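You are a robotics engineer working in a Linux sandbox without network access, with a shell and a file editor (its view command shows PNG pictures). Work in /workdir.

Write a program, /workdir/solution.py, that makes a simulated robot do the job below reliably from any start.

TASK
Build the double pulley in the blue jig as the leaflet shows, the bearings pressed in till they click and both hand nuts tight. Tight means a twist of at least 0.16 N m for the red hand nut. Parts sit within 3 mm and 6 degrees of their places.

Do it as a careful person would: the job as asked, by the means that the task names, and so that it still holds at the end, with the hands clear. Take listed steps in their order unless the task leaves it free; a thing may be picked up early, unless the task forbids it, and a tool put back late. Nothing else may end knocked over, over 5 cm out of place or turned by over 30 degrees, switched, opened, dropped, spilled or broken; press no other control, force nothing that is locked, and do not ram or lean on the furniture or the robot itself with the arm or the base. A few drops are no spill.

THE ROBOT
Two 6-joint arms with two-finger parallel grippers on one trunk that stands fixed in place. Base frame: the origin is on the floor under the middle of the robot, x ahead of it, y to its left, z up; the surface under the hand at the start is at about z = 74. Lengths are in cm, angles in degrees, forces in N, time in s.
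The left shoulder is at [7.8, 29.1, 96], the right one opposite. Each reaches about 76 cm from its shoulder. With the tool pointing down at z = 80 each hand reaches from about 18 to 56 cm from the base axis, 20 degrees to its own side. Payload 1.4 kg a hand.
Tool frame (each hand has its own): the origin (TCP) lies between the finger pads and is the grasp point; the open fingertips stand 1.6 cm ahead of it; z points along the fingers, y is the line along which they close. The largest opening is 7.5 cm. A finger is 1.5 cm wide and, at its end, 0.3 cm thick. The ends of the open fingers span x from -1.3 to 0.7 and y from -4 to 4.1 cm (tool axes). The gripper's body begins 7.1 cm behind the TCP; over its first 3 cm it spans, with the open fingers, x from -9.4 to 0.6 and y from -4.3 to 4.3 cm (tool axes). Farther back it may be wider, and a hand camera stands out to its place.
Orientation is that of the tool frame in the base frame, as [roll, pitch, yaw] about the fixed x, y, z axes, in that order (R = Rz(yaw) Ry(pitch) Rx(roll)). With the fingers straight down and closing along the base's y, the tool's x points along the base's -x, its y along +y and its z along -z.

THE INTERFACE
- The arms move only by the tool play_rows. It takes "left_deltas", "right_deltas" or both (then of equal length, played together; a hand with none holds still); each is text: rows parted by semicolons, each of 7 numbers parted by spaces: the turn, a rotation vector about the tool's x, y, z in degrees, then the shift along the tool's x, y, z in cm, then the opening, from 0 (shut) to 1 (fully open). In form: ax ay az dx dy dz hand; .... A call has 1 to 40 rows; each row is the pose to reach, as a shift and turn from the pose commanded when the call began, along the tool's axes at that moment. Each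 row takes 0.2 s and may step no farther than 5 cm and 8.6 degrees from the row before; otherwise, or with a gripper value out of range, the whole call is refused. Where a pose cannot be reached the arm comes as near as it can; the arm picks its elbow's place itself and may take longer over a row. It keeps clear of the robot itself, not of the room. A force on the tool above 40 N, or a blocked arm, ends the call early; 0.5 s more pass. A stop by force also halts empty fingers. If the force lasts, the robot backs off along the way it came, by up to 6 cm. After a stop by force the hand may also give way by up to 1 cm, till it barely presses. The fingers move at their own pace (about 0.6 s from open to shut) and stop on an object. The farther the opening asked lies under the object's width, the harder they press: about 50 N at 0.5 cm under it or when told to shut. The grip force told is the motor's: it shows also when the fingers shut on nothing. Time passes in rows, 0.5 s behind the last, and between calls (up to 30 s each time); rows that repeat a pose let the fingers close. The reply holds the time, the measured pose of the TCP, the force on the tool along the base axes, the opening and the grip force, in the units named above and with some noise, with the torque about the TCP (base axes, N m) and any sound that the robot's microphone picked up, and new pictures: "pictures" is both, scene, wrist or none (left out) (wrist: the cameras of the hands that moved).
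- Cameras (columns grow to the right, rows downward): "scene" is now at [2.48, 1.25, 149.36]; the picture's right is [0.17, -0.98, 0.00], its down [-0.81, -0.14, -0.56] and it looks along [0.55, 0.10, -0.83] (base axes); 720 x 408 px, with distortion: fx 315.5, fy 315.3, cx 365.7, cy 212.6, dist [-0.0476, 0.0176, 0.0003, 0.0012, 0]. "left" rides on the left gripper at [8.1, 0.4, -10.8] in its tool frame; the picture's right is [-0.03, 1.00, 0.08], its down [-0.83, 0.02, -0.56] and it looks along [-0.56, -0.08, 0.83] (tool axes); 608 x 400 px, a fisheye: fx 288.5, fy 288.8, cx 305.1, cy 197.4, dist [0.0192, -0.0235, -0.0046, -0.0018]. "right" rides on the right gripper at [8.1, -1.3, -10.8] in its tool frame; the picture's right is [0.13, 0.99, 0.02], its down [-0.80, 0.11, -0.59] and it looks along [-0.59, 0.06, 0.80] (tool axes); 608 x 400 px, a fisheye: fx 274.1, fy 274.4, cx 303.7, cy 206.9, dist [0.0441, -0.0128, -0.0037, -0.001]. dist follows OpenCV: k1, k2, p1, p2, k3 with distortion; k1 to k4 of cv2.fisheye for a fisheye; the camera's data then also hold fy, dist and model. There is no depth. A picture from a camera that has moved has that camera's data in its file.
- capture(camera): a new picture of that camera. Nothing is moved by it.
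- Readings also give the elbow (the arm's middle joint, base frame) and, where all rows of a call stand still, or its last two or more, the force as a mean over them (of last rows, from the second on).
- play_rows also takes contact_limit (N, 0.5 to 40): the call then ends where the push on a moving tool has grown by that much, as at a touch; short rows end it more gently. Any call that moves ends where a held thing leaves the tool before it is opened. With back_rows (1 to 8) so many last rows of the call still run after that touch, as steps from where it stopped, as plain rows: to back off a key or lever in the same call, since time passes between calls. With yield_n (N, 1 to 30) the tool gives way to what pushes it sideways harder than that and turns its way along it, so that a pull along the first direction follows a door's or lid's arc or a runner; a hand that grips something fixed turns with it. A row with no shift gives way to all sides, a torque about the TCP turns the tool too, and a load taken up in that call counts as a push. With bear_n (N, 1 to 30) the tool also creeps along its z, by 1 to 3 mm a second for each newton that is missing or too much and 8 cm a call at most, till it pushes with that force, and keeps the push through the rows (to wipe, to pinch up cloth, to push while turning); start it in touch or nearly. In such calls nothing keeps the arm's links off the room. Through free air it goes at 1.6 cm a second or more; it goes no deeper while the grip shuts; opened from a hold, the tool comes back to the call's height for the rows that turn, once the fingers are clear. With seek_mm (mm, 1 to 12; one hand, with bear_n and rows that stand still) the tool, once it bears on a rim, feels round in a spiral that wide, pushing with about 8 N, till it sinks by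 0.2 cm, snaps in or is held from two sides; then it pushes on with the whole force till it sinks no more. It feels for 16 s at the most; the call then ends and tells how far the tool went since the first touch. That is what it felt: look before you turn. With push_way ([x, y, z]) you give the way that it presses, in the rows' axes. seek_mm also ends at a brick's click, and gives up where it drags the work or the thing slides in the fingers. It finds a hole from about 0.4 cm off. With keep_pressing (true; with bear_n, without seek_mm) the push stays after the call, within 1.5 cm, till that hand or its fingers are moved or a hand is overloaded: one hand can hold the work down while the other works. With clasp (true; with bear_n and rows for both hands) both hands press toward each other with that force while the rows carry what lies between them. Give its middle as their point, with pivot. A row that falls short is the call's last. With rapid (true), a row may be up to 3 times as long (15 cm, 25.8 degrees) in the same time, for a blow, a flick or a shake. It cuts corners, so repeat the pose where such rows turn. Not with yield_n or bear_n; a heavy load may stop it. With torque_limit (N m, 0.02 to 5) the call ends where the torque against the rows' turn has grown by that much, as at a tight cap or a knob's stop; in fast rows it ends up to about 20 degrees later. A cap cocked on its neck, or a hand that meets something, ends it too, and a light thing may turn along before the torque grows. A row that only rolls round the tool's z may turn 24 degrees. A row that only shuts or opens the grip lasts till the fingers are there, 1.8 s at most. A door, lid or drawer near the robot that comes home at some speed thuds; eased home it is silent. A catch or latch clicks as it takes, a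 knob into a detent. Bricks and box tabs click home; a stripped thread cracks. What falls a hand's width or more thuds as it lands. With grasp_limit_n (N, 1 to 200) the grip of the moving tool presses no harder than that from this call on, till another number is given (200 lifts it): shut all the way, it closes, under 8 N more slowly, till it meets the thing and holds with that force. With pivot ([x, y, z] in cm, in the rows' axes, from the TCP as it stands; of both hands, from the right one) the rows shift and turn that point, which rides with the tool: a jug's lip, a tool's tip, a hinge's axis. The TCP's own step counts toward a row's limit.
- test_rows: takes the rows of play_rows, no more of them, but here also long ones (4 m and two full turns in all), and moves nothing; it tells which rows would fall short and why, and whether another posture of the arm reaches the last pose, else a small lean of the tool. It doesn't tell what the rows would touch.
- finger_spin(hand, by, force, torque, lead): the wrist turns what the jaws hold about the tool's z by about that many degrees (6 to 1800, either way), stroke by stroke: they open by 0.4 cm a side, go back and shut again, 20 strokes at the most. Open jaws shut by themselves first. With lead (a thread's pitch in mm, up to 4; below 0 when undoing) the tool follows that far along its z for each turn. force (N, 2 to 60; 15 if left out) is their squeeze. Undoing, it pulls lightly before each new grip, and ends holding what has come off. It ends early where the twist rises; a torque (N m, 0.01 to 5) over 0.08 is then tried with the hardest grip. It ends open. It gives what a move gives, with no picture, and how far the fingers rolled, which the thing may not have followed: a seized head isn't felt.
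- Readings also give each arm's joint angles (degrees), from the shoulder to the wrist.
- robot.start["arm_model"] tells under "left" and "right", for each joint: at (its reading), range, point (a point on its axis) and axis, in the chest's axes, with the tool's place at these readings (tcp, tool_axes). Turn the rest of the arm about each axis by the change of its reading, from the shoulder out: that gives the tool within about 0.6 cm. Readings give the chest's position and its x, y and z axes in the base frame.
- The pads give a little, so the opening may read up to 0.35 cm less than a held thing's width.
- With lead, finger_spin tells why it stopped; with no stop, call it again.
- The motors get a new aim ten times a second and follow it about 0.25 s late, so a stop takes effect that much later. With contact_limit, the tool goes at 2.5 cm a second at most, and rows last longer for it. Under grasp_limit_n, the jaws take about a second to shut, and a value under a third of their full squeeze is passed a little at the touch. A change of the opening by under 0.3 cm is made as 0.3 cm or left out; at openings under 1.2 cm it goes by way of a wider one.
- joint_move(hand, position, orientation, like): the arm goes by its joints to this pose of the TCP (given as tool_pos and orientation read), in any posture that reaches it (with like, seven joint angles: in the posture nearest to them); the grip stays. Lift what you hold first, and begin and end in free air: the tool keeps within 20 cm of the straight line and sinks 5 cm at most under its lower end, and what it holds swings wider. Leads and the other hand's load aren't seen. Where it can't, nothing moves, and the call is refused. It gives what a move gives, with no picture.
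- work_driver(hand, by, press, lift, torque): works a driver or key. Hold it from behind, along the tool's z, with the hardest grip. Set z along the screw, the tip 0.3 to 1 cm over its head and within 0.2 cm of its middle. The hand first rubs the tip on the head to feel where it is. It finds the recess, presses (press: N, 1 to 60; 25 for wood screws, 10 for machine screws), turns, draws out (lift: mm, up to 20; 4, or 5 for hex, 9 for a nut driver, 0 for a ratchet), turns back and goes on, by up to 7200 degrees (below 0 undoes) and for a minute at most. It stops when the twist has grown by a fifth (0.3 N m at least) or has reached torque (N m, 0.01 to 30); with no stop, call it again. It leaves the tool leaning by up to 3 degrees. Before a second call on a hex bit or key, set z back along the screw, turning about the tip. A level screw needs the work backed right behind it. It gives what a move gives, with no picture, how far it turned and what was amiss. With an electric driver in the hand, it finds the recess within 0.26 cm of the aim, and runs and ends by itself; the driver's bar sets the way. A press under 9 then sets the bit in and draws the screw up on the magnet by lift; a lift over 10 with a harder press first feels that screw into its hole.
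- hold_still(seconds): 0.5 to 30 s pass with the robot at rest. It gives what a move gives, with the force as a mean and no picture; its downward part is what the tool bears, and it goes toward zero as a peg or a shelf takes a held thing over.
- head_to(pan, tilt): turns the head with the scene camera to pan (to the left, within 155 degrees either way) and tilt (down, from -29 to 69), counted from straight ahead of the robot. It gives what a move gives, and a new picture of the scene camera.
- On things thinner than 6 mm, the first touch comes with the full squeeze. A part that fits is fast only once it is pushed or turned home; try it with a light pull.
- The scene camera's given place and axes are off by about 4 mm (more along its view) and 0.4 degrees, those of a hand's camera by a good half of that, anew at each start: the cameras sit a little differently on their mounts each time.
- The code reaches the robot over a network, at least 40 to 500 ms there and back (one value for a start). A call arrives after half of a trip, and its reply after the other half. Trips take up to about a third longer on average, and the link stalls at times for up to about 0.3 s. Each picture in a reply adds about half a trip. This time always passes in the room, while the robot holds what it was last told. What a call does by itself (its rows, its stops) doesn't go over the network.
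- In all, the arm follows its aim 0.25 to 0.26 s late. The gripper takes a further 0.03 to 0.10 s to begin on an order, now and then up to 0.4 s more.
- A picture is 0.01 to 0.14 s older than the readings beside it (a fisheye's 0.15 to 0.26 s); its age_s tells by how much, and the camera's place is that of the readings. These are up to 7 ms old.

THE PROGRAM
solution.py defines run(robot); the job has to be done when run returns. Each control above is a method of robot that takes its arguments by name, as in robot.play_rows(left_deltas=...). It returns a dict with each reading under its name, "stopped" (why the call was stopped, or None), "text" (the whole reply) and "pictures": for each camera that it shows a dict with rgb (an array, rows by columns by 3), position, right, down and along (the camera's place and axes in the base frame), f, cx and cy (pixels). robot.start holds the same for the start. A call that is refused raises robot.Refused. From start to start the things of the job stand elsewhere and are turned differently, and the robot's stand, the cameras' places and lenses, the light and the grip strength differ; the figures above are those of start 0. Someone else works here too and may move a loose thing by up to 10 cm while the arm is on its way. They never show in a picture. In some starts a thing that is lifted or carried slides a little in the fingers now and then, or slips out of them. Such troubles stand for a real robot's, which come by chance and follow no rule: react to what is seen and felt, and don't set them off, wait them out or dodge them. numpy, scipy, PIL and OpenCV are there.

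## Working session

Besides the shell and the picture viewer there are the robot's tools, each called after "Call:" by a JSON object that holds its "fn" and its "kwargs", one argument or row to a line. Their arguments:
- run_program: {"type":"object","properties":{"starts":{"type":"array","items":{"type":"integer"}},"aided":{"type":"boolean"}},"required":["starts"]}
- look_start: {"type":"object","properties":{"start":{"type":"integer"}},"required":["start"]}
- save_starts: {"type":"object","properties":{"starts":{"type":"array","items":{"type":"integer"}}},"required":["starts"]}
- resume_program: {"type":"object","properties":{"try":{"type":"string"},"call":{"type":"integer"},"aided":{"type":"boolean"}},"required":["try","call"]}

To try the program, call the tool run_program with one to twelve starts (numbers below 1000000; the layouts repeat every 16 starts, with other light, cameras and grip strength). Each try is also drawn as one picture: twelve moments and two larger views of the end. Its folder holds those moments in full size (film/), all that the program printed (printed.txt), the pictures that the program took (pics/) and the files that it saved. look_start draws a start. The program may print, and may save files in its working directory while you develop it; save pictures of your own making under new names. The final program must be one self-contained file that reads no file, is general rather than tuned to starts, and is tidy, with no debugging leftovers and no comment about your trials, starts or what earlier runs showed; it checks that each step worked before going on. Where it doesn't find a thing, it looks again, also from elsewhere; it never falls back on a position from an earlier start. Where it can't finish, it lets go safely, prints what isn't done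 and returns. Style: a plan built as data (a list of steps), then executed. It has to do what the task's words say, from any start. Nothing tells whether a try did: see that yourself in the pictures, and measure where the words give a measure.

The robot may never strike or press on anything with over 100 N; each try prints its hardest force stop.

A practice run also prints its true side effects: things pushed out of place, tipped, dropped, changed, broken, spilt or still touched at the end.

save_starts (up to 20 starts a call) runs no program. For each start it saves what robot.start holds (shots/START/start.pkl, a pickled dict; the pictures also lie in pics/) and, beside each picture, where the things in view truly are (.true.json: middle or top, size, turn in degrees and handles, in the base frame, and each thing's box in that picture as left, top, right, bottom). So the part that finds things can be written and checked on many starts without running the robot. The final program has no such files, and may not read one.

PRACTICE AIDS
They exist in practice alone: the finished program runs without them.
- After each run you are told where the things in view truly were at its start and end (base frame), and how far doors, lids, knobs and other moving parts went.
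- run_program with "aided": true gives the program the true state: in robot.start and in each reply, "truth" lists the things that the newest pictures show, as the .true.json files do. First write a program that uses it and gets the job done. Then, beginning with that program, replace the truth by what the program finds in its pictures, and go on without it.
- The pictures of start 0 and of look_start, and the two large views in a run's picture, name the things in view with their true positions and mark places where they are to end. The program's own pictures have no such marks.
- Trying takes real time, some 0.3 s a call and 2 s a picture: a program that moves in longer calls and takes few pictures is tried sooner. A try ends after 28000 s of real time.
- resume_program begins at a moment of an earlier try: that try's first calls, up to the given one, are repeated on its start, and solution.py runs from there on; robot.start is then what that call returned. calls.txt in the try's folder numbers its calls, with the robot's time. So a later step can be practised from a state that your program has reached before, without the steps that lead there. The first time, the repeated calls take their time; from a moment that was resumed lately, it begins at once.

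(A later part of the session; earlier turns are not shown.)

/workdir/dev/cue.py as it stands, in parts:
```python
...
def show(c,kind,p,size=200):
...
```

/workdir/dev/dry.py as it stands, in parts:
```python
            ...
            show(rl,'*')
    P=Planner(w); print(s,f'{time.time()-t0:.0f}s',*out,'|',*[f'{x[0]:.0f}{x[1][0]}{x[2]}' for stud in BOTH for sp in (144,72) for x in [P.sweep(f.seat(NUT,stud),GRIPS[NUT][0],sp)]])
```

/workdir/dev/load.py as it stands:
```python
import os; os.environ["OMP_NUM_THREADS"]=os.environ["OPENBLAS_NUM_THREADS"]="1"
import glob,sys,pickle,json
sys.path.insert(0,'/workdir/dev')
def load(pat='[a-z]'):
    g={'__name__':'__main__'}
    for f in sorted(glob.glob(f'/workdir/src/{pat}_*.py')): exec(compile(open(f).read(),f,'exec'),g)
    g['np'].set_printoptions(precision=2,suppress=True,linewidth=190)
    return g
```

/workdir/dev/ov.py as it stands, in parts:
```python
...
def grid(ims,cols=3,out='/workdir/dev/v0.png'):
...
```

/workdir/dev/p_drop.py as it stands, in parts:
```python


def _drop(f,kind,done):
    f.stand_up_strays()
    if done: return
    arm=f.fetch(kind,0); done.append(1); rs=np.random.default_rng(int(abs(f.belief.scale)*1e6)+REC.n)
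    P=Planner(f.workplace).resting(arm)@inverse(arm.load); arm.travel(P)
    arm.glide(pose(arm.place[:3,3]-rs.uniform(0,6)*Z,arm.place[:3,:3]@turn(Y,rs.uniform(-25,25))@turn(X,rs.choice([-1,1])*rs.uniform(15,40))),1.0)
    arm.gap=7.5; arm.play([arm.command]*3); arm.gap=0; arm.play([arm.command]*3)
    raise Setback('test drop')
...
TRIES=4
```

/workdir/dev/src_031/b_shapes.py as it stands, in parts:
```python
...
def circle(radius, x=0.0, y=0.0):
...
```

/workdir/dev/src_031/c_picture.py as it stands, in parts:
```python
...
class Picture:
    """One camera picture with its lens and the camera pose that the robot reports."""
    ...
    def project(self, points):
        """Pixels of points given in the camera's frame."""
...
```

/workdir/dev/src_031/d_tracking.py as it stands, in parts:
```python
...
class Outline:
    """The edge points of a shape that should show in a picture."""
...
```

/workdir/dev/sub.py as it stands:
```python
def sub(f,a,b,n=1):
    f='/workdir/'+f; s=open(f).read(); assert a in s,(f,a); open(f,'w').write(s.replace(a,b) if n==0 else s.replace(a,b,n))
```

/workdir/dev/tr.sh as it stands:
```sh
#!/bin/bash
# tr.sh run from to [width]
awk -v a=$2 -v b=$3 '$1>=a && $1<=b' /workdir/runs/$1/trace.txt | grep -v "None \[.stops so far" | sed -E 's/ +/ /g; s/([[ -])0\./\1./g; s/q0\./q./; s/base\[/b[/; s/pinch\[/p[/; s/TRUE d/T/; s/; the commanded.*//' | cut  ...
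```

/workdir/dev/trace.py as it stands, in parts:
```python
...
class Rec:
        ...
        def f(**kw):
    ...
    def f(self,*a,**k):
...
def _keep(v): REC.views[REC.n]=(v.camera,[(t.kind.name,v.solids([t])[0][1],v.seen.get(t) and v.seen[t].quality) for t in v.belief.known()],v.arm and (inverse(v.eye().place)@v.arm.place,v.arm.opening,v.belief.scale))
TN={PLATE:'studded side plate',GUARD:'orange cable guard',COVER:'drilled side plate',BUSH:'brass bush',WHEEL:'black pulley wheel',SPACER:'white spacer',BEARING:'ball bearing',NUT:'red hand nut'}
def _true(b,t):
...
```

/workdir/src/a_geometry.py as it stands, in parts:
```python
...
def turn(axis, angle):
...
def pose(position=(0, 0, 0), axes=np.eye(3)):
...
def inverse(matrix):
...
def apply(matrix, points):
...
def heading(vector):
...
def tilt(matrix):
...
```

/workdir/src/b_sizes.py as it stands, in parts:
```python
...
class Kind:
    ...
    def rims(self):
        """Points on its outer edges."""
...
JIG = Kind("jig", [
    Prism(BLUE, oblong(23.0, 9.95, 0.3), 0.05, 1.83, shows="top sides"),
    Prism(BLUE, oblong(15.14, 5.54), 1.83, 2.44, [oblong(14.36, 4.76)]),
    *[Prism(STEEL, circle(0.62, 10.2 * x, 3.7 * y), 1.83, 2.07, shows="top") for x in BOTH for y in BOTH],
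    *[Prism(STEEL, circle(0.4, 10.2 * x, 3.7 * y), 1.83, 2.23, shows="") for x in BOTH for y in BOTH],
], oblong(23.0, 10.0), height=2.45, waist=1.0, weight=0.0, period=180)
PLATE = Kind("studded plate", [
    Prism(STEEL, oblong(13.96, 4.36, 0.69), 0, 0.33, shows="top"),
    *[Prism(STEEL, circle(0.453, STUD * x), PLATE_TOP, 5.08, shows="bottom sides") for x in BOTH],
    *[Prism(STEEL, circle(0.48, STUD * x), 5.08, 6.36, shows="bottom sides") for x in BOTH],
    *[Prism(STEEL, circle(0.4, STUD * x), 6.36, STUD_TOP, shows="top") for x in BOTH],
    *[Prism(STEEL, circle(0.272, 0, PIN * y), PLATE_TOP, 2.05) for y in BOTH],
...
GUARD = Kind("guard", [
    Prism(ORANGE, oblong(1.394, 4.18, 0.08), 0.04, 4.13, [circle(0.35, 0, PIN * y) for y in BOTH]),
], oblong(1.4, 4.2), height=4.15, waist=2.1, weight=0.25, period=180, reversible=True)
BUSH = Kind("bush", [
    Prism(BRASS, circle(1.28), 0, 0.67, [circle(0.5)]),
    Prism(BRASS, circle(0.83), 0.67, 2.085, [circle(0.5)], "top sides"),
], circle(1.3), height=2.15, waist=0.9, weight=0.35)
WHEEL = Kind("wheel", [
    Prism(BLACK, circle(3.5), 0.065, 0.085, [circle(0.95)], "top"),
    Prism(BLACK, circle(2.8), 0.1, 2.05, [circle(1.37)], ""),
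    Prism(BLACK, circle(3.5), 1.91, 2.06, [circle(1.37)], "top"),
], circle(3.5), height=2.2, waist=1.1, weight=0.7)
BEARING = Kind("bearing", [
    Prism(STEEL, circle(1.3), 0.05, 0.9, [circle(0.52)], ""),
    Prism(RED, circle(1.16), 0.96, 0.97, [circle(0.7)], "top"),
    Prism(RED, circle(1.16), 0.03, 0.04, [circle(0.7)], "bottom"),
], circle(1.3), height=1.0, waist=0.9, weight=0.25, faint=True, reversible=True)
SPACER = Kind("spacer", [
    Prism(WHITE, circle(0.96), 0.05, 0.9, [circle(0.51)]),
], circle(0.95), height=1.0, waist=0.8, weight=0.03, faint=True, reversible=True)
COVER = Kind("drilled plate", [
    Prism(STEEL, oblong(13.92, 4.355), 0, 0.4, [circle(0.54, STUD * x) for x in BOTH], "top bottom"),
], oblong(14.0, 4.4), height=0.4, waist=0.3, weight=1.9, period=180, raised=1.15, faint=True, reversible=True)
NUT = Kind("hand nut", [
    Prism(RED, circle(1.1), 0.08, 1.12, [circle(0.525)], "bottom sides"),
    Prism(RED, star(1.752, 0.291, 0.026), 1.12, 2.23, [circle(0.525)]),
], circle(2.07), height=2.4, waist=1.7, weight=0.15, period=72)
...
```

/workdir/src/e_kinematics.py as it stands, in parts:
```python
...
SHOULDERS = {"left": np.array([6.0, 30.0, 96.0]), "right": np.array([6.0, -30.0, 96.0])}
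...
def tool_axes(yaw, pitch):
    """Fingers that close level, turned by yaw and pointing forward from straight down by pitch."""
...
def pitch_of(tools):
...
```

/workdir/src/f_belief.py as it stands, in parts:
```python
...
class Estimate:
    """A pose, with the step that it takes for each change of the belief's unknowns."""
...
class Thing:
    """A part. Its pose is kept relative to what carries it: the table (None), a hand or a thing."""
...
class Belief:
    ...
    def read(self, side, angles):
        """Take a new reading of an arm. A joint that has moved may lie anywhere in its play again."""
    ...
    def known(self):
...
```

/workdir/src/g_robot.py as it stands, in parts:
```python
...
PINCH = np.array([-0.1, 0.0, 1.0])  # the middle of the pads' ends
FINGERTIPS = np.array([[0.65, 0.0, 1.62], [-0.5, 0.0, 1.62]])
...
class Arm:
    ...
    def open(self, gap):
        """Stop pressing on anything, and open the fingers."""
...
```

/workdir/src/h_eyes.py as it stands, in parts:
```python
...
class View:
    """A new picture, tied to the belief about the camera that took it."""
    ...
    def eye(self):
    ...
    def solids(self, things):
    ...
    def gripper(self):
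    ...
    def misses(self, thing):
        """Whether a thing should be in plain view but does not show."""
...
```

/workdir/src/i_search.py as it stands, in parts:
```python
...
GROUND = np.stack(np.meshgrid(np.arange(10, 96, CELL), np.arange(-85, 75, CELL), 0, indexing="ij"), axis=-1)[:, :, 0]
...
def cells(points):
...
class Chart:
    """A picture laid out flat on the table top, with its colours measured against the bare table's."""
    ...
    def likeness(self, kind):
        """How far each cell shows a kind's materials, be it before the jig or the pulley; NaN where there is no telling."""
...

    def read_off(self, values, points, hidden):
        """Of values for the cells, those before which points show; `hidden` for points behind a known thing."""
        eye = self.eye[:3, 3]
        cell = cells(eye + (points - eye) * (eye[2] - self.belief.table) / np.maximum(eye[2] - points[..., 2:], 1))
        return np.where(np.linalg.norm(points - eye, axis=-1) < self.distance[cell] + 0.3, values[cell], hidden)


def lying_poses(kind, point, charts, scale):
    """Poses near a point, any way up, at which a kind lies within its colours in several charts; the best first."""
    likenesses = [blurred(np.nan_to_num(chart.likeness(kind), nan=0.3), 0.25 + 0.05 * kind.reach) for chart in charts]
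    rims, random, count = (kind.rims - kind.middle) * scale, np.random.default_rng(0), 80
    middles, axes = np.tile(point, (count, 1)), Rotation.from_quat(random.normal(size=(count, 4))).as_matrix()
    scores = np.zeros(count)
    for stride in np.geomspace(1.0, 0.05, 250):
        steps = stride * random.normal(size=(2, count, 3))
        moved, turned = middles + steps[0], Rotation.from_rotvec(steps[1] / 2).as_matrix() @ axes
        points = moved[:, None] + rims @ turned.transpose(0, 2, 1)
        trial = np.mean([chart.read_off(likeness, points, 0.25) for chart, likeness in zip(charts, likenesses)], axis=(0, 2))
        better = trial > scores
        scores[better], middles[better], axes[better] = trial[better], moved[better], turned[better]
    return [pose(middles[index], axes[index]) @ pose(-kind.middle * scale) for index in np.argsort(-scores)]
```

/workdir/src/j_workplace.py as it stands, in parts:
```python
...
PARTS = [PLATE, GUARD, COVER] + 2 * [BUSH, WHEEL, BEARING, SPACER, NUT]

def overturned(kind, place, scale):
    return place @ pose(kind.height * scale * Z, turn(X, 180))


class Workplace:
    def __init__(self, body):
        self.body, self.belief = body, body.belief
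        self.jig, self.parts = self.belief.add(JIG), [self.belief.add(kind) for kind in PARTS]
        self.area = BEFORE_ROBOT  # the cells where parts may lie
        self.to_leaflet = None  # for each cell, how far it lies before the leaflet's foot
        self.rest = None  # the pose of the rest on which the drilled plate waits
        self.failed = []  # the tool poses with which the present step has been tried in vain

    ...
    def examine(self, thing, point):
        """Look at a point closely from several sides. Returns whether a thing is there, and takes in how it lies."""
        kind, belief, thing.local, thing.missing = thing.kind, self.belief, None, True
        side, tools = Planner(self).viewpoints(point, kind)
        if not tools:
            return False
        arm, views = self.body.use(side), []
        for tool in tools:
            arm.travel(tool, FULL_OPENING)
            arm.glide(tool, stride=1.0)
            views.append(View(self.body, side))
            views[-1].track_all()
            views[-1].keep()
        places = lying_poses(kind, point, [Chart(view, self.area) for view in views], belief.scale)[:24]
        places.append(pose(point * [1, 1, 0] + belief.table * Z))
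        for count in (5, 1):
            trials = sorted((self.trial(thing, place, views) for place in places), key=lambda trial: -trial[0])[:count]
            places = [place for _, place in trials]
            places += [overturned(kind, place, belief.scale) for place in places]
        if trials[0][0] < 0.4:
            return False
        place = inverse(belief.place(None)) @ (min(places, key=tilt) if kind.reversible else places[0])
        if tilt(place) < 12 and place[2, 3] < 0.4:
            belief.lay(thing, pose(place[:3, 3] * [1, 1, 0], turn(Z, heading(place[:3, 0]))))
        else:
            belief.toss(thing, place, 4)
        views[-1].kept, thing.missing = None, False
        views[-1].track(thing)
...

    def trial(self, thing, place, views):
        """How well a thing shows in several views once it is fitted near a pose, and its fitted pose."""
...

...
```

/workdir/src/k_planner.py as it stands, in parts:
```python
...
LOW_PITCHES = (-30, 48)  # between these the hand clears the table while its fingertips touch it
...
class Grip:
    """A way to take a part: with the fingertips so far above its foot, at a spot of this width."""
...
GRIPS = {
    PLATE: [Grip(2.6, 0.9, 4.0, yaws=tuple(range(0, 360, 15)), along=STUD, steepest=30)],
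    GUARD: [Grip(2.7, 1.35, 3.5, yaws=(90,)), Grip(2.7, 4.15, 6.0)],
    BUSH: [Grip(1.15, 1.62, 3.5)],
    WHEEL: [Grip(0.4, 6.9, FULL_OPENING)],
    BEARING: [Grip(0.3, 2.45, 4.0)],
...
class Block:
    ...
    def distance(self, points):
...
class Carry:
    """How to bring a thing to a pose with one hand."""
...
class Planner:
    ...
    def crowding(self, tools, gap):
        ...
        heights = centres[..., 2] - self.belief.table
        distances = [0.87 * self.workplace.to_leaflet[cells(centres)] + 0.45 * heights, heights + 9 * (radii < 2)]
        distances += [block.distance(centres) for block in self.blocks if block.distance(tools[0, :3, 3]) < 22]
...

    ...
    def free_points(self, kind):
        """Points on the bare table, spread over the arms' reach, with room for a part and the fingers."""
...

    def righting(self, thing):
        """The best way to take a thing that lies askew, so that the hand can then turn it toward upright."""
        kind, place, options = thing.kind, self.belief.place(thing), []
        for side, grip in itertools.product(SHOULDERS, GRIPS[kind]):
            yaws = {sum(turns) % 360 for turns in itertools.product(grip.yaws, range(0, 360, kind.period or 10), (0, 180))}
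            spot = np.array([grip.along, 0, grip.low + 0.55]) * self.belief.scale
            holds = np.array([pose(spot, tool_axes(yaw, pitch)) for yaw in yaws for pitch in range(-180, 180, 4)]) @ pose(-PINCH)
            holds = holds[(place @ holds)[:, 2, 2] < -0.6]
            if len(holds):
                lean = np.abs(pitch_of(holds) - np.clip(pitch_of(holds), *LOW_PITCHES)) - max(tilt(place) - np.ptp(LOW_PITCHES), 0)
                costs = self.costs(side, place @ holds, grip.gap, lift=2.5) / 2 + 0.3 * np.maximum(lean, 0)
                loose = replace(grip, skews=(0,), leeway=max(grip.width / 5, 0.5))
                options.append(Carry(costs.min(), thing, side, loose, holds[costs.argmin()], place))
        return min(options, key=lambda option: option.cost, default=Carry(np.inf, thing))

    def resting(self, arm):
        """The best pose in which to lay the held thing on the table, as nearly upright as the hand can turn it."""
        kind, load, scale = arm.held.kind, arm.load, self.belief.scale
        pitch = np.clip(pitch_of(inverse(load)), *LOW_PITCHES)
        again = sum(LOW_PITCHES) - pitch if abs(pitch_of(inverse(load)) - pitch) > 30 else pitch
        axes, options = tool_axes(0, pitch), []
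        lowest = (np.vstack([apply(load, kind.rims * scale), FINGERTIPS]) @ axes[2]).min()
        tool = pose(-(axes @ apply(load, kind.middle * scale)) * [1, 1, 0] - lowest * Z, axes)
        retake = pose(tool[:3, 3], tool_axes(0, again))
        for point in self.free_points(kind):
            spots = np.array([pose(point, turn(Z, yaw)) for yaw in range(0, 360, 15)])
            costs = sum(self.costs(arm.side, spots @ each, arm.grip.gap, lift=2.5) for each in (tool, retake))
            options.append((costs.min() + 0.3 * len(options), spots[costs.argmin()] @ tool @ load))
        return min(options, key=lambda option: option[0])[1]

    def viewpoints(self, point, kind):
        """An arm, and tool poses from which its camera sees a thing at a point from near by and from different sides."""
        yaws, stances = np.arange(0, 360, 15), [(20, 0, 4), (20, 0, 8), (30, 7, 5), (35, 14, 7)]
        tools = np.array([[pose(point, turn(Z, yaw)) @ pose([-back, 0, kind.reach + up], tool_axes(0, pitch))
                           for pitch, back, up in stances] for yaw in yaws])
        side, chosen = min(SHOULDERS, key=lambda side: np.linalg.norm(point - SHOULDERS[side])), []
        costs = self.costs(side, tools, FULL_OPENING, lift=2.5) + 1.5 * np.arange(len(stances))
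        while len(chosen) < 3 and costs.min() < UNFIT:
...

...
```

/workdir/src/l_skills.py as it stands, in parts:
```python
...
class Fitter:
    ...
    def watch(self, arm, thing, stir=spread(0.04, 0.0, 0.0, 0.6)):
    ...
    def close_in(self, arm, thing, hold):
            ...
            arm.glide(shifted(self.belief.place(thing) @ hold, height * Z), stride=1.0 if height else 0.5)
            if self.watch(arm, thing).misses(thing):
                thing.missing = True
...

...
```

```bash
cd /workdir && dev/tr.sh 032_start7 20 75 150 | cut -c1-150 | head -30; echo; grep -E "examine|resting| take [a-z]+[0-9]+ (left|right)|SETBACK|found" runs/032_start8/trace.txt | sed -E 's/ +/ /g; s/([[ -])0\./\1./g; s/ to \[.*//' | cut -c1-150 | head -80
```

```text
21 close_in l guar2 q.82/4.1/190 b[17.58 -17.17 .04] y-31.1 t0.0 p[-.15 -.09 3.06] op3.51 F-2 T[-.2 .2 .2] t0 !bear11:0.66/7
23 close_in l guar2 q.80/1.7/186 b[17.60 -17.13 .05] y-31.0 t0.0 p[-.11 .02 3.32] op3.51 F1 T[-.2 .2 .2] t0
25 close_in l guar2 q.79/1.5/186 b[17.61 -17.14 .04] y-31.1 t0.0 p[-.05 .07 3.50] op3.51 F1 T[-.2 .2 .2] t0
27 grasp l guar2 q.72/1.7/143 b[17.65 -17.15 .06] y-31.1 t0.7 p[-.03 .06 3.51] op1.28 F1 T[-.2 .1 .3] t1
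29 take l guar2 q.68/2.3/161 b[17.65 -16.95 3.22] y-31.0 t0.7 p[-.04 .27 3.33] op1.28 F-1 T[-.4 .1 .3] t1
29 resting [42.99 -8.51 73.61] t1 pitch 34 [-46 48 88 9 -1 1]
34 SETBACK test drop
39 missing ['guar2', 'bear11']
39 examine guar2 [54.58 -13.07 74.59]
50 examined True .75/t90 .75/t90 .69/t113 .68/t113 .68/t113 .68/t113 [52.96 -11.67 1.45] t90 T[-.2 .2 .1] t90
51 take guar2 left cost 45.6 pitch 42 roll -24 at [54.61 -13.36] q [-35 82 35 19 29 -3] to [54.61 -13.36] [-35 82 35 19 29 -3]
55 take l guar2 q.80/0.7/193 b[-15.55 1.63 1.51] y122.5 t89.6 p[2.20 -4.09 10.99] op6.00 F-1 T[-.2 .2 .2] t90
55 missing ['bear11']
57 close_in l guar2 q.76/0.9/273 b[-15.60 1.58 1.43] y122.3 t89.5 p[3.23 -1.19 3.02] op6.00 F-1 T[-.2 .1 .2] t90
59 close_in l guar2 q.71/1.8/261 b[-15.62 1.54 1.41] y122.4 t89.6 p[3.52 -.23 .80] op6.00 F-1 T[-.1 .1 .2] t90 !bush4:0.32/3
61 close_in l guar2 q.77/0.8/268 b[-15.61 1.55 1.41] y122.3 t89.6 p[2.88 -1.19 2.66] op6.00 F1 T[-.2 .1 .2] t90
63 close_in l guar2 q.71/1.1/259 b[-15.63 1.53 1.40] y122.4 t89.6 p[3.38 -.19 .82] op6.00 F1 T[-.1 .1 .2] t90 !bush4:0.29/3
65 close_in l guar2 q.76/0.7/271 b[-15.63 1.55 1.40] y122.3 t89.6 p[2.98 -1.18 2.68] op6.00 F2 T[-.2 .1 .2] t90
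67 close_in l guar2 q.69/1.5/260 b[-15.62 1.53 1.40] y122.4 t89.7 p[3.48 -.12 .77] op6.00 F2 T[-.2 .1 .2] t90 !bush4:0.31/3
69 close_in l guar2 q.75/0.6/271 b[-15.61 1.54 1.40] y122.1 t89.7 p[3.06 -1.28 2.88] op6.00 F1 T[-.2 .1 .2] t90
71 close_in l guar2 q.66/1.0/259 b[-15.61 1.53 1.40] y122.4 t89.7 p[3.40 -.27 .78] op6.00 F0 T[-.2 .1 .2] t90 !bush4:0.32/2
73 close_in l guar2 q.76/0.8/271 b[-15.61 1.54 1.40] y122.0 t89.7 p[3.17 -1.29 3.11] op6.00 F-0 T[-.2 .1 .2] t90
73 SETBACK the fingers do not get round the guard
74 take guar2 left cost 47.1 pitch 41 roll -24 at [54.63 -13.39] q [-34 81 36 18 30 -3] to [54.63 -13.39] [-34 81 36 18 30 -3]

9 found bear6 [35.66 28.40 73.83]
9 found bear11 [45.71 15.78 73.83]
9 found spac7 [35.36 37.73 73.84]
14 found bear11 [45.63 15.65 73.85]
14 found spac12 [58.78 8.11 73.85]
14 take guar2 left cost .4 pitch 20 roll 0 at [30.00 -14.93] q [-63 53 73 31 2 4]
28 resting [41.50 -8.50 73.97] t0 pitch 21 [-48 53 72 31 -1 -5]
33 SETBACK test drop
39 found hand13 [33.51 -4.20 73.99]
39 found guar2 [37.26 -7.12 73.99]
39 examine guar2 [37.26 -7.12 76.07]
50 examined True .73/t88 .73/t88 .72/t92 .72/t92 .34/t139 .31/t178 [36.60 -7.29 .64] t88 TRUE d[.0 -.2 -.1] t90
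51 take guar2 right cost 7.2 pitch -12 roll 2 at [39.45 -6.03] q [34 70 49 75 -2 10]
61 resting [40.68 -8.99 74.31] t30 pitch 48 [ 32 30 136 -32 2 2]
71 found guar2 [40.81 -8.91 74.03]
71 examine guar2 [40.81 -8.91 76.11]
82 examined False .31/t172 .30/t6 .30/t6 .30/t174 .30/t174 .29/t8
85 found guar2 [41.17 -8.73 74.02]
90 found bear6 [35.67 28.27 74.03]
90 found bear11 [45.69 15.77 74.03]
92 found guar2 [41.16 -7.07 74.04]
92 found bear6 [35.66 28.30 74.04]
92 found bear11 [45.65 15.75 74.04]
92 found spac7 [35.31 37.57 74.04]
94 found bear6 [35.62 28.28 74.04]
94 found bear11 [45.69 15.75 74.04]
94 found spac7 [35.28 37.56 74.04]
94 examine guar2 [76.19 -20.02 74.59]
106 examined False .12/t0 .11/t117 .11/t63 .10/t180 .10/t115 .09/t65
110 found bear6 [35.62 28.29 74.01]
110 found bear11 [45.68 15.80 74.01]
110 found spac7 [35.25 37.59 74.01]
112 found bear11 [45.63 15.80 74.02]
114 found bear11 [45.67 15.78 74.01]
114 found spac12 [58.62 8.05 74.01]
116 found bear11 [45.64 15.78 74.01]
116 found spac12 [58.70 8.04 74.01]
116 examine guar2 [73.44 -19.84 74.63]
128 examined False .15/t63 .13/t14 .13/t117 .13/t166 .13/t180 .12/t16
132 examine guar2 [28.93 59.01 75.47]
143 examined False .30/t90 .25/t92 .25/t88 .25/t88 .25/t92 .25/t90
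147 found guar2 [40.72 -8.80 74.06]
147 examine guar2 [57.74 -14.42 74.94]
158 examined False .16/t80 .16/t16 .16/t180 .16/t167 .15/t164 .15/t13
161 found guar2 [40.82 -8.97 74.04]
161 found bear11 [45.61 15.69 74.04]
167 found bear11 [45.66 15.74 74.04]
169 found bear11 [45.63 15.73 74.04]
173 SETBACK no guard is to be seen
173 take hand8 left cost .9 pitch 25 roll 0 at [36.90 3.55] q [-40 32 117 4 7 13]
188 resting [38.50 2.00 73.99] t0 pitch 24 [-41 35 112 7 2 1]
193 SETBACK test drop
197 found hand8 [28.55 2.77 74.07]
197 found guar2 [41.09 -7.17 74.07]
197 examine hand8 [28.54 2.78 75.27]
208 examined True .65/t179 .65/t179 .65/t179 .65/t179 .65/t179 .50/t2 [28.82 2.26 2.28] t178 TRUE d[-.2 -.1 .1] t180
208 take hand8 right cost 2.1 pitch 46 roll 1 at [28.93 1.43] q [ 43 35 127 -9 -36 -44]
220 resting [45.06 -13.94 75.98] t99 pitch -30 [ 9 63 69 63 -26 67]
230 found guar2 [40.77 -8.94 74.06]
230 examine hand8 [45.29 -12.94 75.05]
241 examined True .60/t91 .59/t91 .59/t91 .59/t91 .57/t92 .31/t96 [45.16 -14.28 1.71] t90 TRUE d[.1 -.2 .1] t90
241 take hand8 left cost 1.7 pitch 50 roll -1 at [43.94 -12.23] q [-46 51 97 -19 10 5]
252 SETBACK the hand nut does not show between the fingers
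253 take bush9 left cost .2 pitch 20 roll 0 at [36.94 -13.99] q [-55 61 61 35 2 4]
265 resting [38.51 2.01 74.08] t1 pitch 19 [-41 38 104 16 1 1]
270 SETBACK test drop
274 found guar2 [41.18 -7.29 74.05]
274 examine bush9 [58.39 -14.23 74.48]
286 examined False .29/t74 .28/t75 .28/t79 .28/t75 .27/t143 .26/t34
286 examine bush9 [42.51 -9.19 74.58]
298 examined False .25/t158 .24/t73 .24/t80 .24/t51 .22/t52 .20/t129
307 found bear6 [35.64 28.26 74.05]
307 found bear11 [45.63 15.74 74.05]
309 found bear6 [35.62 28.26 74.05]
309 found bear11 [45.62 15.73 74.05]
309 found spac7 [35.28 37.55 74.05]
309 found spac12 [58.85 7.98 74.05]
311 found bear6 [35.60 28.26 74.05]
311 found bear11 [45.70 15.69 74.05]
311 found spac7 [35.25 37.56 74.05]
```

```bash
cd /workdir/dev && cat > ex.py <<'E'
"""ex.py run:call ... : offline examine"""
from load import load; g=load(); globals().update(g)
import pickle,glob,sys,types,time,ov
K={k.name:k for k in [JIG,*PARTS]}
TN={PLATE:'studded side plate',GUARD:'orange cable guard',COVER:'drilled side plate',BUSH:'brass bush',WHEEL:'black pulley wheel',SPACER:'white spacer',BEARING:'ball bearing',NUT:'red hand nut'}
def case(f):
    name,point,vs,B,area,truth=pickle.load(open(f,'rb')); kind=K[name]
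    b=Belief.__new__(Belief); vars(b).update(B); b.things=[Thing(K[k],u,l,c,m) for k,u,l,c,m in B['things']]
    for t in b.things:
        if isinstance(t.carrier,int): t.carrier=b.things[t.carrier]
    views=[]
    for d in vs:
        v=View.__new__(View); p=Picture.__new__(Picture); vars(p).update(d['picture']); p.rgb=p.rgb.astype(np.float32)
        vars(v).update(belief=b,camera=d['camera'],arm=types.SimpleNamespace(opening=d['opening']),picture=p,mount=d['mount'],seen={},kept=Estimate(d['kept'])); views.append(v)
    w=Workplace.__new__(Workplace); w.belief=b; w.jig=b.things[0]; w.parts=b.things[1:]; w.area=np.unpackbits(area)[:GROUND[...,0].size].reshape(GROUND.shape[:2])>0
    thing=next(t for t in b.things if t.kind is kind and t.local is None)
    ts=[u for u in truth or [] if u['name']==TN[kind] and np.linalg.norm(point-u['centre'])<3+kind.reach]
    return w,thing,point,views,min(ts,key=lambda u:np.linalg.norm(point-u['centre'])) if ts else None
def shot(v,thing,point,place,size=200):
    P=v.picture; E=inverse(v.eye().place); c=P.project(apply(E,point)); h=(1.2*thing.kind.reach+2)*P.focal[0]/np.linalg.norm(apply(E,point)); s=size/2/h
    M=np.array([[s,0,size/2-s*c[0]],[0,s,size/2-s*c[1]]]); im=cv2.warpAffine(np.uint8(P.rgb),M,(size,size),flags=cv2.INTER_CUBIC)
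    if place is not None:
        Q=E@place; O=Outline(P,thing.kind.prisms,pose(Q[:3,3]/v.belief.scale,Q[:3,:3]),v.solids(v.belief.known())+v.gripper())
        for p in O.pixels[::2]@M[:,:2].T+M[:,2] if O.count else []: cv2.circle(im,tuple(np.int32(p*16)),12,(0,255,0),-1,cv2.LINE_AA,4)
    return np.ascontiguousarray(im[::-1,::-1])
def files(a): return sorted(glob.glob('/workdir/runs/'+a.replace(':','/ex')+'.pkl'),key=lambda f:(f.split('/')[-2],int(f.split('/ex')[1][:-4])))
def one(f):
    w,thing,point,views,u=case(f); t0=time.time(); q,P=w.best_lie(thing,point,views); tag=f.split('runs/')[1][:-4].replace('start','').replace('/ex',':')
    d=apply(P,thing.kind.middle*w.belief.scale)-u['centre'] if u else None
    line=f"{tag} {thing.kind.name[:7]} q{q:.2f} t{tilt(P):.0f} "+(f"TRUE t{u['tilt']} d{np.linalg.norm(d):.1f} p{np.linalg.norm(point-u['centre']):.1f}" if u else 'none')+f" {time.time()-t0:.0f}s"
    ims=[shot(v,thing,point,P) for v in views]; cv2.putText(ims[0],tag,(3,14),0,0.45,(255,255,0),1)
    return line,(ims+[ims[0]*0]*3)[:3]
if __name__=='__main__':
    import multiprocessing as mp
    R=mp.Pool(2).map(one,[f for a in sys.argv[1:] for f in files(a)],1)
    print('\n'.join(r[0] for r in R)); ov.grid([i for r in R[:10] for i in r[1]],6)
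E
python3 - <<'E'
from sub import sub
s=open('/workdir/src/j_workplace.py').read()
a=s.index("        places = lying_poses("); b=s.index("        if tilt(place) < 12")
s=s[:a]+'''        quality, place = self.best_lie(thing, point, views)
        if quality < 0.4:
            return False
        place = inverse(belief.place(None)) @ place
'''+s[b:]
s=s.replace('''    def trial(''','''    def best_lie(self, thing, point, views):
        """The pose near a point, any way up, at which a thing shows best in several views, and how well it does."""
        kind, scale = thing.kind, self.belief.scale
        places = lying_poses(kind, point, [Chart(view, self.area) for view in views], scale)[:24]
        places.append(pose(point * [1, 1, 0] + self.belief.table * Z))
        for count in (5, 1):
            trials = sorted((self.trial(thing, place, views) for place in places), key=lambda trial: -trial[0])[:count]
            places = [place @ over for _, place in trials for over in (np.eye(4), pose(kind.height * scale * Z, turn(X, 180)))]
        return trials[0][0], min(places, key=tilt) if kind.reversible else places[0]

    def trial(''')
a=s.index("def overturned"); b=s.index("class Workplace")
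s=s[:a]+s[b:]
open('/workdir/src/j_workplace.py','w').write(s)
E
ls ../runs/032_start8/ex* | tr '\n' ' ' | sed 's/..\/runs\/032_start8\///g'; ../dev/tr.sh 032_start8 241 252; grep -E "examined True|resting| take [a-z]+[0-9]+ (left|right)|SETBACK" ../runs/032_start8/trace.txt | awk '$1>330' | sed -E 's/ +/ /g; s/([[ -])0\./\1./g; s/ to \[.*//' | cut -c1-130 | head -40; python3 ex.py 032_start8:82 032_start7:50
```

```text
ex106.pkl ex128.pkl ex143.pkl ex158.pkl ex208.pkl ex241.pkl ex286.pkl ex298.pkl ex341.pkl ex374.pkl ex407.pkl ex445.pkl ex475.pkl ex50.pkl ex507.pkl ex541.pkl ex82.pkl 241 examined True .60/t91 .59/t91 .59/t91 .59/t91 .57/t92 .31/t96 [45.16 -14.28 1.71] t90 T[.1 -.2 .1] t90
241 take hand8 left cost 1.7 pitch 50 roll -1 at [43.94 -12.23] q [-46 51 97 -19 10 5] to [43.94 -12.23] [-46 51 97 -19 10 5]
246 take l hand8 q.70/1.8/137 b[-21.32 6.39 1.72] y-55.9 t89.8 p[-1.81 -.14 10.86] op6.01 F1 T[.1 -.2 -.0] t90 !guar2:0.05/1
246 missing ['guar2']
248 close_in l hand8 q.58/3.4/125 b[-21.34 6.37 1.73] y-55.7 t89.1 p[-1.84 -.35 3.51] op6.01 F-0 T[.1 -.2 -.0] t90 !guar2:0.15/2
250 close_in l hand8 q.65/2.1/129 b[-21.37 6.36 1.72] y-55.6 t88.9 p[-1.61 -.19 3.75] op6.01 F-0 T[.1 -.2 -.0] t90 !guar2:0.14/2
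252 close_in l hand8 q.39/5.0/131 NO b[-21.37 6.35 1.71] y-55.6 t88.9 p[-1.59 .04 .03] op6.01 F1 T[.1 -.2 -.0] t90 !guar2:0.16/5
252 SETBACK the hand nut does not show between the fingers
350 SETBACK no bush is to be seen
350 take hand8 left cost 1.6 pitch 49 roll -0 at [43.97 -12.18] q [-46 51 96 -18 10 6]
360 SETBACK the hand nut does not show between the fingers
374 examined True .71/t179 .70/t1 .44/t55 .43/t126 .40/t47 .39/t131 [35.25 37.59 .00] t0 TRUE d[.1 -.0 .0] t0
374 take spac7 left cost .2 pitch 20 roll 0 at [34.83 37.47] q [ 16 19 141 -2 0 -3]
387 resting [38.49 .49 74.01] t1 pitch 20 [-43 40 103 14 1 -1]
392 SETBACK test drop
407 examined True .75/t179 .75/t179 .74/t179 .74/t1 .74/t1 .74/t1 [41.99 3.47 .00] t0 TRUE d[.1 -.2 .0] t180
407 take hand8 left cost 1.6 pitch 49 roll -0 at [44.02 -12.22] q [-46 51 96 -18 10 6]
424 resting [35.64 6.64 74.17] t10 pitch -30 [-21 51 93 46 27 -66]
445 examined True .66/t0 .66/t0 .49/t179 .48/t179 .33/t47 .32/t136 [35.30 7.00 .00] t0 TRUE d[-.1 -.1 .1] t0
446 take hand8 left cost .9 pitch 25 roll 0 at [34.85 7.24] q [-40 25 128 -1 -5 -13]
456 resting [35.50 6.50 74.01] t0 pitch 24 [-39 27 126 0 3 3]
461 SETBACK test drop
475 examined True .67/t0 .67/t0 .50/t179 .49/t179 .31/t134 .31/t47 [41.54 8.14 .00] t0 TRUE d[.1 -.3 .1] t0
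476 take bear11 left cost .2 pitch 20 roll 0 at [45.23 15.89] q [-20 37 109 11 0 -2]
486 resting [35.50 3.50 74.05] t0 pitch 20 [-43 33 116 9 1 0]
491 SETBACK test drop
507 examined True .69/t179 .69/t179 .69/t1 .68/t1 .33/t127 .32/t50 [36.13 -1.79 .00] t0 TRUE d[.1 -.1 .0] t0
508 take whee5 left cost .3 pitch 20 roll 0 at [46.50 42.56] q [ 18 38 107 13 3 7]
521 resting [41.50 20.00 74.03] t0 pitch 20 [-16 29 123 5 0 -3]
526 SETBACK test drop
541 examined True .73/t1 .73/t1 .73/t1 .73/t1 .73/t1 .66/t179 [44.08 22.42 .00] t0 TRUE d[.1 -.2 .1] t0
032_8:82 guard q0.31 t8 TRUE t90 d1.4 p2.0 9s
032_7:50 guard q0.75 t90 TRUE t90 d0.3 p0.4 9s
```

View /workdir/dev/v0.png

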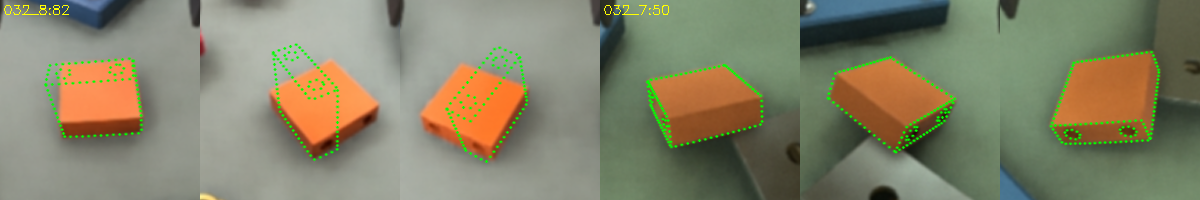

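```bash
cd /workdir/dev && grep -E "examined|resting| take [a-z]+[0-9]+ (left|right)|SETBACK" ../runs/032_start4/trace.txt | sed -E 's/ +/ /g; s/([[ -])0\./\1./g; s/ to \[.*//' | cut -c1-130 | head -34; cat > ex2.py <<'E'
from ex import *
import cue
ims=[]
for f in [f for a in sys.argv[1:] for f in files(a)]:
    w,thing,point,views,u=case(f); ch=[Chart(v,w.area) for v in views]
    ims+=[cue.show(c,thing.kind,point) for c in ch]
    print([int(tilt(P)) for P in lying_poses(thing.kind,point,ch,w.belief.scale)][:50])
ov.grid(ims,6)
E
python3 ex2.py 032_start8:82 032_start8:407
```

```text
14 take guar2 right cost .3 pitch 15 roll 0 at [27.75 -48.82] q [-41 15 134 16 -7 -34]
26 resting [47.51 -5.52 74.31] t1 pitch 15 [32 49 78 34 2 4]
31 SETBACK test drop
51 examined False .22/t142 .18/t123 .18/t39 .16/t110 .15/t70 .15/t132
63 examined False .31/t143 .28/t88 .28/t92 .28/t48 .28/t67 .28/t80
81 examined False .18/t69 .16/t111 .12/t180 .12/t0 .05/t72 .05/t59
115 examined False .30/t116 .29/t37 .27/t64 .27/t64 .27/t116 .27/t116
132 examined False .23/t90 .19/t90 .19/t80 .18/t126 .18/t90 .17/t30
144 examined False .33/t90 .33/t90 .32/t90 .30/t90 .30/t90 .23/t90
160 examined False .16/t89 .14/t80 .14/t100 .13/t92 .13/t108 .13/t108
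160 SETBACK no guard is to be seen
161 take hand8 right cost .1 pitch 15 roll 0 at [30.36 -37.89] q [-18 12 144 8 9 30]
173 resting [43.01 -13.01 74.38] t0 pitch 15 [ 26 37 105 21 0 -2]
178 SETBACK test drop
192 examined True .71/t180 .70/t180 .70/t180 .70/t180 .54/t2 .53/t2 [38.29 -20.84 2.38] t180 TRUE d[-.1 -.0 -.2] t180
192 take hand8 right cost 1.9 pitch 48 roll -0 at [37.71 -21.41] q [ 6 24 154 -40 -27 -27]
203 resting [43.82 -13.82 76.52] t100 pitch -30 [ 12 63 68 64 -23 54]
224 examined True .61/t89 .61/t89 .61/t89 .61/t89 .61/t89 .38/t91 [44.14 -13.99 1.86] t91 TRUE d[-.1 -.4 -.2] t90
224 take hand8 left cost 1.6 pitch 47 roll -0 at [42.42 -12.25] q [-50 50 94 -11 -4 -4]
237 resting [47.59 -5.26 74.61] t13 pitch -30 [ -28 67 59 47 28 -105]
259 examined True .69/t0 .69/t0 .69/t0 .54/t178 .54/t178 .54/t179 [47.41 -4.74 .00] t0 TRUE d[-.1 -.4 -.2] t0
260 take bush9 right cost .0 pitch 15 roll 0 at [40.88 -26.99] q [ 6 27 121 14 -1 -6]
272 resting [43.00 -11.51 74.44] t1 pitch 16 [ 28 37 104 21 0 0]
277 SETBACK test drop
293 examined True .65/t90 .65/t90 .65/t90 .65/t90 .65/t90 .38/t69 [53.68 2.48 1.20] t90 TRUE d[.1 -.4 -.2] t90
293 take bush9 left cost 17.0 pitch 22 roll 3 at [54.79 2.00] q [-31 70 45 44 -7 -8]
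304 resting [57.52 13.18 75.57] t64 pitch 48 [-27 77 33 67 -49 -86]
325 examined True .65/t113 .65/t113 .65/t113 .65/t113 .64/t113 .40/t63 [58.05 14.05 1.46] t113 TRUE d[.1 -.4 -.2] t112
325 take bush9 left cost 14.2 pitch 17 roll 9 at [58.94 15.76] q [-14 71 43 62 18 106]
338 SETBACK the fingers shut to 2.4 cm, which does not suit the bush
339 take bush9 left cost 14.4 pitch 3 roll -9 at [58.71 15.29] q [-12 71 43 57 -2 -75]
347 SETBACK the fingers shut to 2.4 cm, which does not suit the bush
348 take bush9 left cost 15.9 pitch -21 roll -18 at [58.86 15.78] q [ -3 76 40 55 26 -68]
368 SETBACK the fingers do not get round the bushTraceback (most recent call last):
  File "/workdir/dev/ex2.py", line 1, in <module>
    from ex import *
  File "/workdir/dev/ex.py", line 35, in <module>
    R=mp.Pool(2).map(one,[f for a in sys.argv[1:] for f in files(a)],1)
    return self._map_async(func, iterable, mapstar, chunksize).get()
           ~~~~~~~~~~~~~~~~~~~~~~~~~~~~~~~~~~~~~~~~~~~~~~~~~~~~~~~^^
    raise self._value
    put(task)
    ~~~^^^^^^
    self._send_bytes(_ForkingPickler.dumps(obj))
                     ~~~~~~~~~~~~~~~~~~~~~^^^^^
    cls(buf, protocol).dump(obj)
    ~~~~~~~~~~~~~~~~~~~~~~~^^^^^
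_pickle.PicklingError: Can't pickle <function one at 0x7f563d7dc4a0>: attribute lookup one on __main__ failed
```

View /workdir/dev/v0.png

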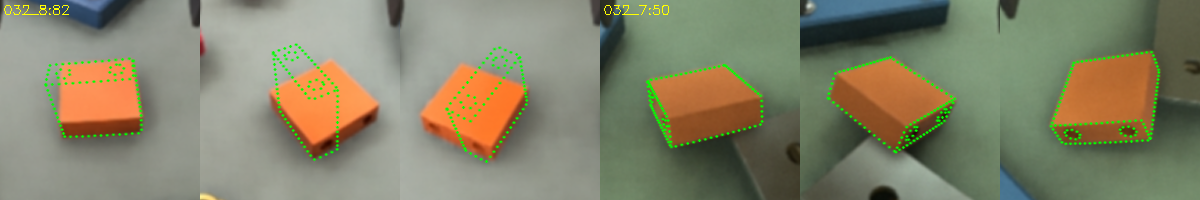

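```bash
cd /workdir/dev && sed -i 's/^    return g$/    return {k:v for k,v in g.items() if k!="__name__"}/' load.py && python3 ex2.py 032_start8:82 032_start8:407
```

```text
[146, 146, 34, 145, 35, 150, 145, 144, 30, 37, 148, 28, 28, 148, 38, 37, 148, 145, 143, 142, 149, 146, 26, 30, 139, 147, 137, 150, 140, 134, 134, 44, 137, 139, 132, 90, 88, 91, 89, 92, 91, 34, 87, 93, 90, 92, 90, 93, 91, 87]
[51, 50, 140, 123, 51, 47, 123, 49, 59, 136, 55, 125, 50, 134, 58, 58, 120, 55, 34, 126, 149, 142, 51, 119, 33, 59, 105, 129, 33, 46, 103, 133, 102, 116, 93, 109, 23, 74, 95, 81, 93, 55, 101, 84, 117, 97, 132, 87, 79, 101]
```

View /workdir/dev/v0.png

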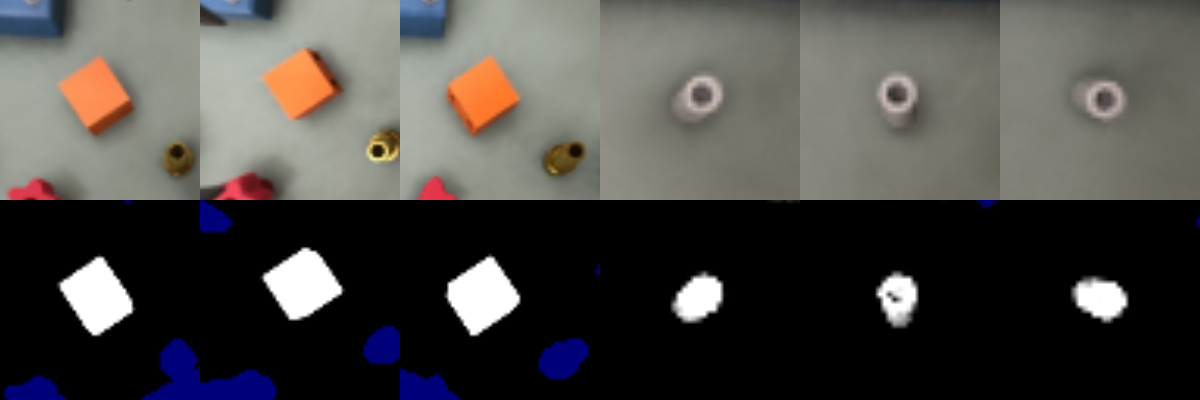

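```bash
cd /workdir/dev && python3 - <<'E'
from sub import sub
s=open('/workdir/src/i_search.py').read()
a=s.index("    def read_off("); b=s.index("def lying_poses")
s=s[:a]+'''    def overlap(self, likeness, rims):
        """For many sets of a thing's rim points: how far the likeness is high at them, and low just outside."""
        eye, ways = self.eye[:3, 3], circle(1.0)[::2]
        flat = (eye + (rims - eye) * (eye[2] - self.belief.table) / np.maximum(eye[2] - rims[..., 2:], 1))[..., :2]
        outside = np.take_along_axis(flat, (flat @ ways.T).argmax(axis=1)[..., None], axis=1) + 0.3 * ways
        in_front = np.linalg.norm(rims - eye, axis=-1) < self.distance[cells(flat)] + 0.3
        return np.where(in_front, np.minimum(likeness[cells(flat)], 0.7), 0.25).mean(axis=1) - likeness[cells(outside)].mean(axis=1)


'''+s[b:]
s=s.replace("at which a kind lies within its colours in several charts","at which a kind covers its colours in several charts")
s=s.replace("np.mean([chart.read_off(likeness, points, 0.25) for chart, likeness in zip(charts, likenesses)], axis=(0, 2))","np.mean([chart.overlap(likeness, points) for chart, likeness in zip(charts, likenesses)], axis=0)")
s=s.replace("scores = np.zeros(count)","scores = np.full(count, -np.inf)")
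s=s.replace("better = trial > scores","trial -= 0.05 * np.square(moved - point).sum(axis=1) / (1 + kind.reach) ** 2\n        better = trial > scores")
open('/workdir/src/i_search.py','w').write(s)

s=open('/workdir/src/k_planner.py').read()
s=s.replace("heights + 9 * (radii < 2)]","heights + 9 * (spheres[:, 2] > 0.5)]")
a=s.index("    def righting("); b=s.index("    def viewpoints(")
s=s[:a]+'''    def righting(self, thing):
        """The best way to take a thing that lies askew: if it can be, so that the hand can then turn it upright."""
        kind, place, options = thing.kind, self.belief.place(thing), [Carry(np.inf, thing)]
        ways = [(grip, pose(np.array([grip.along, 0, grip.low + 0.7]) * self.belief.scale)) for grip in GRIPS[kind]]
        if kind.reach < 5:
            ways.append((Grip(0, kind.height, kind.height + 2), pose(kind.middle * self.belief.scale, turn(X, 90))))
        for side, (grip, spot) in itertools.product(SHOULDERS, ways):
            yaws = {sum(turns) % 360 for turns in itertools.product(grip.yaws, range(0, 360, kind.period or 10), (0, 180))}
            holds = np.array([spot @ pose(axes=tool_axes(0, pitch)) @ pose(-PINCH) for pitch in range(-180, 180, 4)])
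            holds = np.vstack([pose(spot[:3, 3], turn(Z, yaw)) @ pose(-spot[:3, 3]) @ holds for yaw in yaws])
            holds = holds[(place @ holds)[:, 2, 2] < -0.6]
            if len(holds):
                beyond = pitch_of(holds) - np.clip(pitch_of(holds), *LOW_PITCHES)
                lean = np.degrees(np.arccos(np.cos(np.radians(beyond)) * spot[2, 2]))
                costs = self.costs(side, place @ holds, grip.gap, lift=2.5) + 0.35 * (lean - max(tilt(place) - 90, 0))
                loose = replace(grip, skews=(0,), leeway=min(0.7 * grip.width, 1.2))
                options.append(Carry(costs.min(), thing, side, loose, holds[costs.argmin()], place))
        return min(options, key=lambda option: option.cost)

    def resting(self, arm):
        """The best pose in which to lay the held thing on the table, as nearly upright as the hand can turn it.
        If that leaves it on its side, it is laid where a hand can take it for the next turn."""
        kind, load, scale, options = arm.held.kind, arm.load, self.belief.scale, []
        upright, spare = pitch_of(inverse(load)), 4.5 * max(apply(inverse(load), PINCH)[2] - 1.2, 0)
        pitch = np.clip(upright, LOW_PITCHES[0] - spare, LOW_PITCHES[1] + spare)
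        axes = tool_axes(0, pitch)
        lowest = (np.vstack([apply(load, kind.rims * scale), FINGERTIPS]) @ axes[2]).min()
        tool = pose(-(axes @ apply(load, kind.middle * scale)) * [1, 1, 0] - lowest * Z, axes)
        retake = tool if tilt(tool @ load) < 30 else pose(tool[:3, 3], tool_axes(heading(-(tool @ load)[:3, 2]), 45))
        for point in self.free_points(kind):
            spots = np.array([pose(point, turn(Z, yaw)) for yaw in range(0, 360, 15)])
            later = np.min([self.costs(side, spots @ retake, arm.grip.gap, lift=2.5) for side in SHOULDERS], axis=0)
            costs = self.costs(arm.side, spots @ tool, arm.grip.gap, lift=2.5) + np.minimum(later, 30) + 0.3 * len(options)
            options.append((costs.min(), spots[costs.argmin()] @ tool @ load))
        return min(options, key=lambda option: option[0])[1]

'''+s[b:]
open('/workdir/src/k_planner.py','w').write(s)
sub('src/l_skills.py',"if self.watch(arm, thing).misses(thing):","if self.watch(arm, thing).misses(thing) and height:")
s=open('p_drop.py').read()
s=s.replace("@turn(Y,rs.uniform(-25,25))@turn(X,rs.choice([-1,1])*rs.uniform(15,40))","@turn(Y,rs.choice([-1,1])*rs.uniform(15,35))@turn(X,rs.uniform(-10,10))").replace("rs.uniform(0,6)*Z","rs.uniform(2,7)*Z")
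open('p_drop.py','w').write(s)
E
python3 ex2.py 032_start8:82 032_start8:407; python3 ex.py 032_start8:{50,82,208,241,374,407,445,475,507,541} 032_start7:50 032_start4:{192,224,259,293,325}; ../dev/tr.sh 032_start4 26 40
```

```text
[90, 89, 91, 95, 95, 90, 86, 92, 86, 98, 68, 73, 90, 84, 170, 85, 94, 68, 106, 105, 10, 17, 9, 80, 14, 108, 98, 78, 6, 173, 14, 100, 168, 27, 98, 96, 5, 87, 85, 80, 28, 158, 165, 84, 95, 95, 87, 86, 87, 89]
[124, 88, 132, 87, 132, 135, 49, 91, 150, 88, 21, 87, 96, 96, 131, 129, 24, 106, 25, 56, 90, 90, 48, 96, 151, 100, 153, 16, 86, 93, 79, 88, 113, 127, 113, 49, 127, 69, 74, 46, 112, 27, 143, 22, 18, 31, 26, 80, 161, 107]
032_8:50 guard q0.77 t90 TRUE t90 d0.2 p1.9 7s
032_8:82 guard q0.77 t90 TRUE t90 d0.1 p2.0 7s
032_8:208 hand nu q0.65 t179 TRUE t180 d0.2 p0.7 9s
032_8:241 hand nu q0.60 t91 TRUE t90 d0.5 p1.0 9s
032_8:374 spacer q0.71 t1 TRUE t0 d0.1 p0.1 7s
032_8:407 spacer q0.75 t1 TRUE t180 d0.3 p0.3 7s
032_8:445 hand nu q0.66 t0 TRUE t0 d0.2 p0.3 9s
032_8:475 hand nu q0.67 t0 TRUE t0 d0.3 p0.4 8s
032_8:507 bearing q0.69 t1 TRUE t0 d0.2 p0.2 6s
032_8:541 wheel q0.73 t1 TRUE t0 d0.2 p0.3 9s
032_7:50 guard q0.75 t90 TRUE t90 d0.3 p0.4 8s
032_4:192 hand nu q0.71 t179 TRUE t180 d0.2 p0.8 8s
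032_4:224 hand nu q0.61 t89 TRUE t90 d0.4 p1.2 9s
032_4:259 hand nu q0.70 t0 TRUE t0 d0.5 p0.4 9s
032_4:293 bush q0.65 t90 TRUE t90 d0.4 p1.5 7s
032_4:325 bush q0.65 t113 TRUE t112 d0.5 p1.0 8s
26 take r guar2 q.88/1.6/151 b[-21.09 13.11 3.09] y26.9 t1.1 p[.04 .05 3.49] op1.29 F1 T[-.4 -.2 -.3] t1
26 resting [47.51 -5.52 74.31] t1 pitch 15 [32 49 78 34 2 4]
30 >> play_rows None ['heard: thud, thud']
31 SETBACK test drop
35 missing ['guar2']
37 missing ['guar2']
40 missing ['guar2']
40 examine guar2 [9.87 -79.15 75.54]
```

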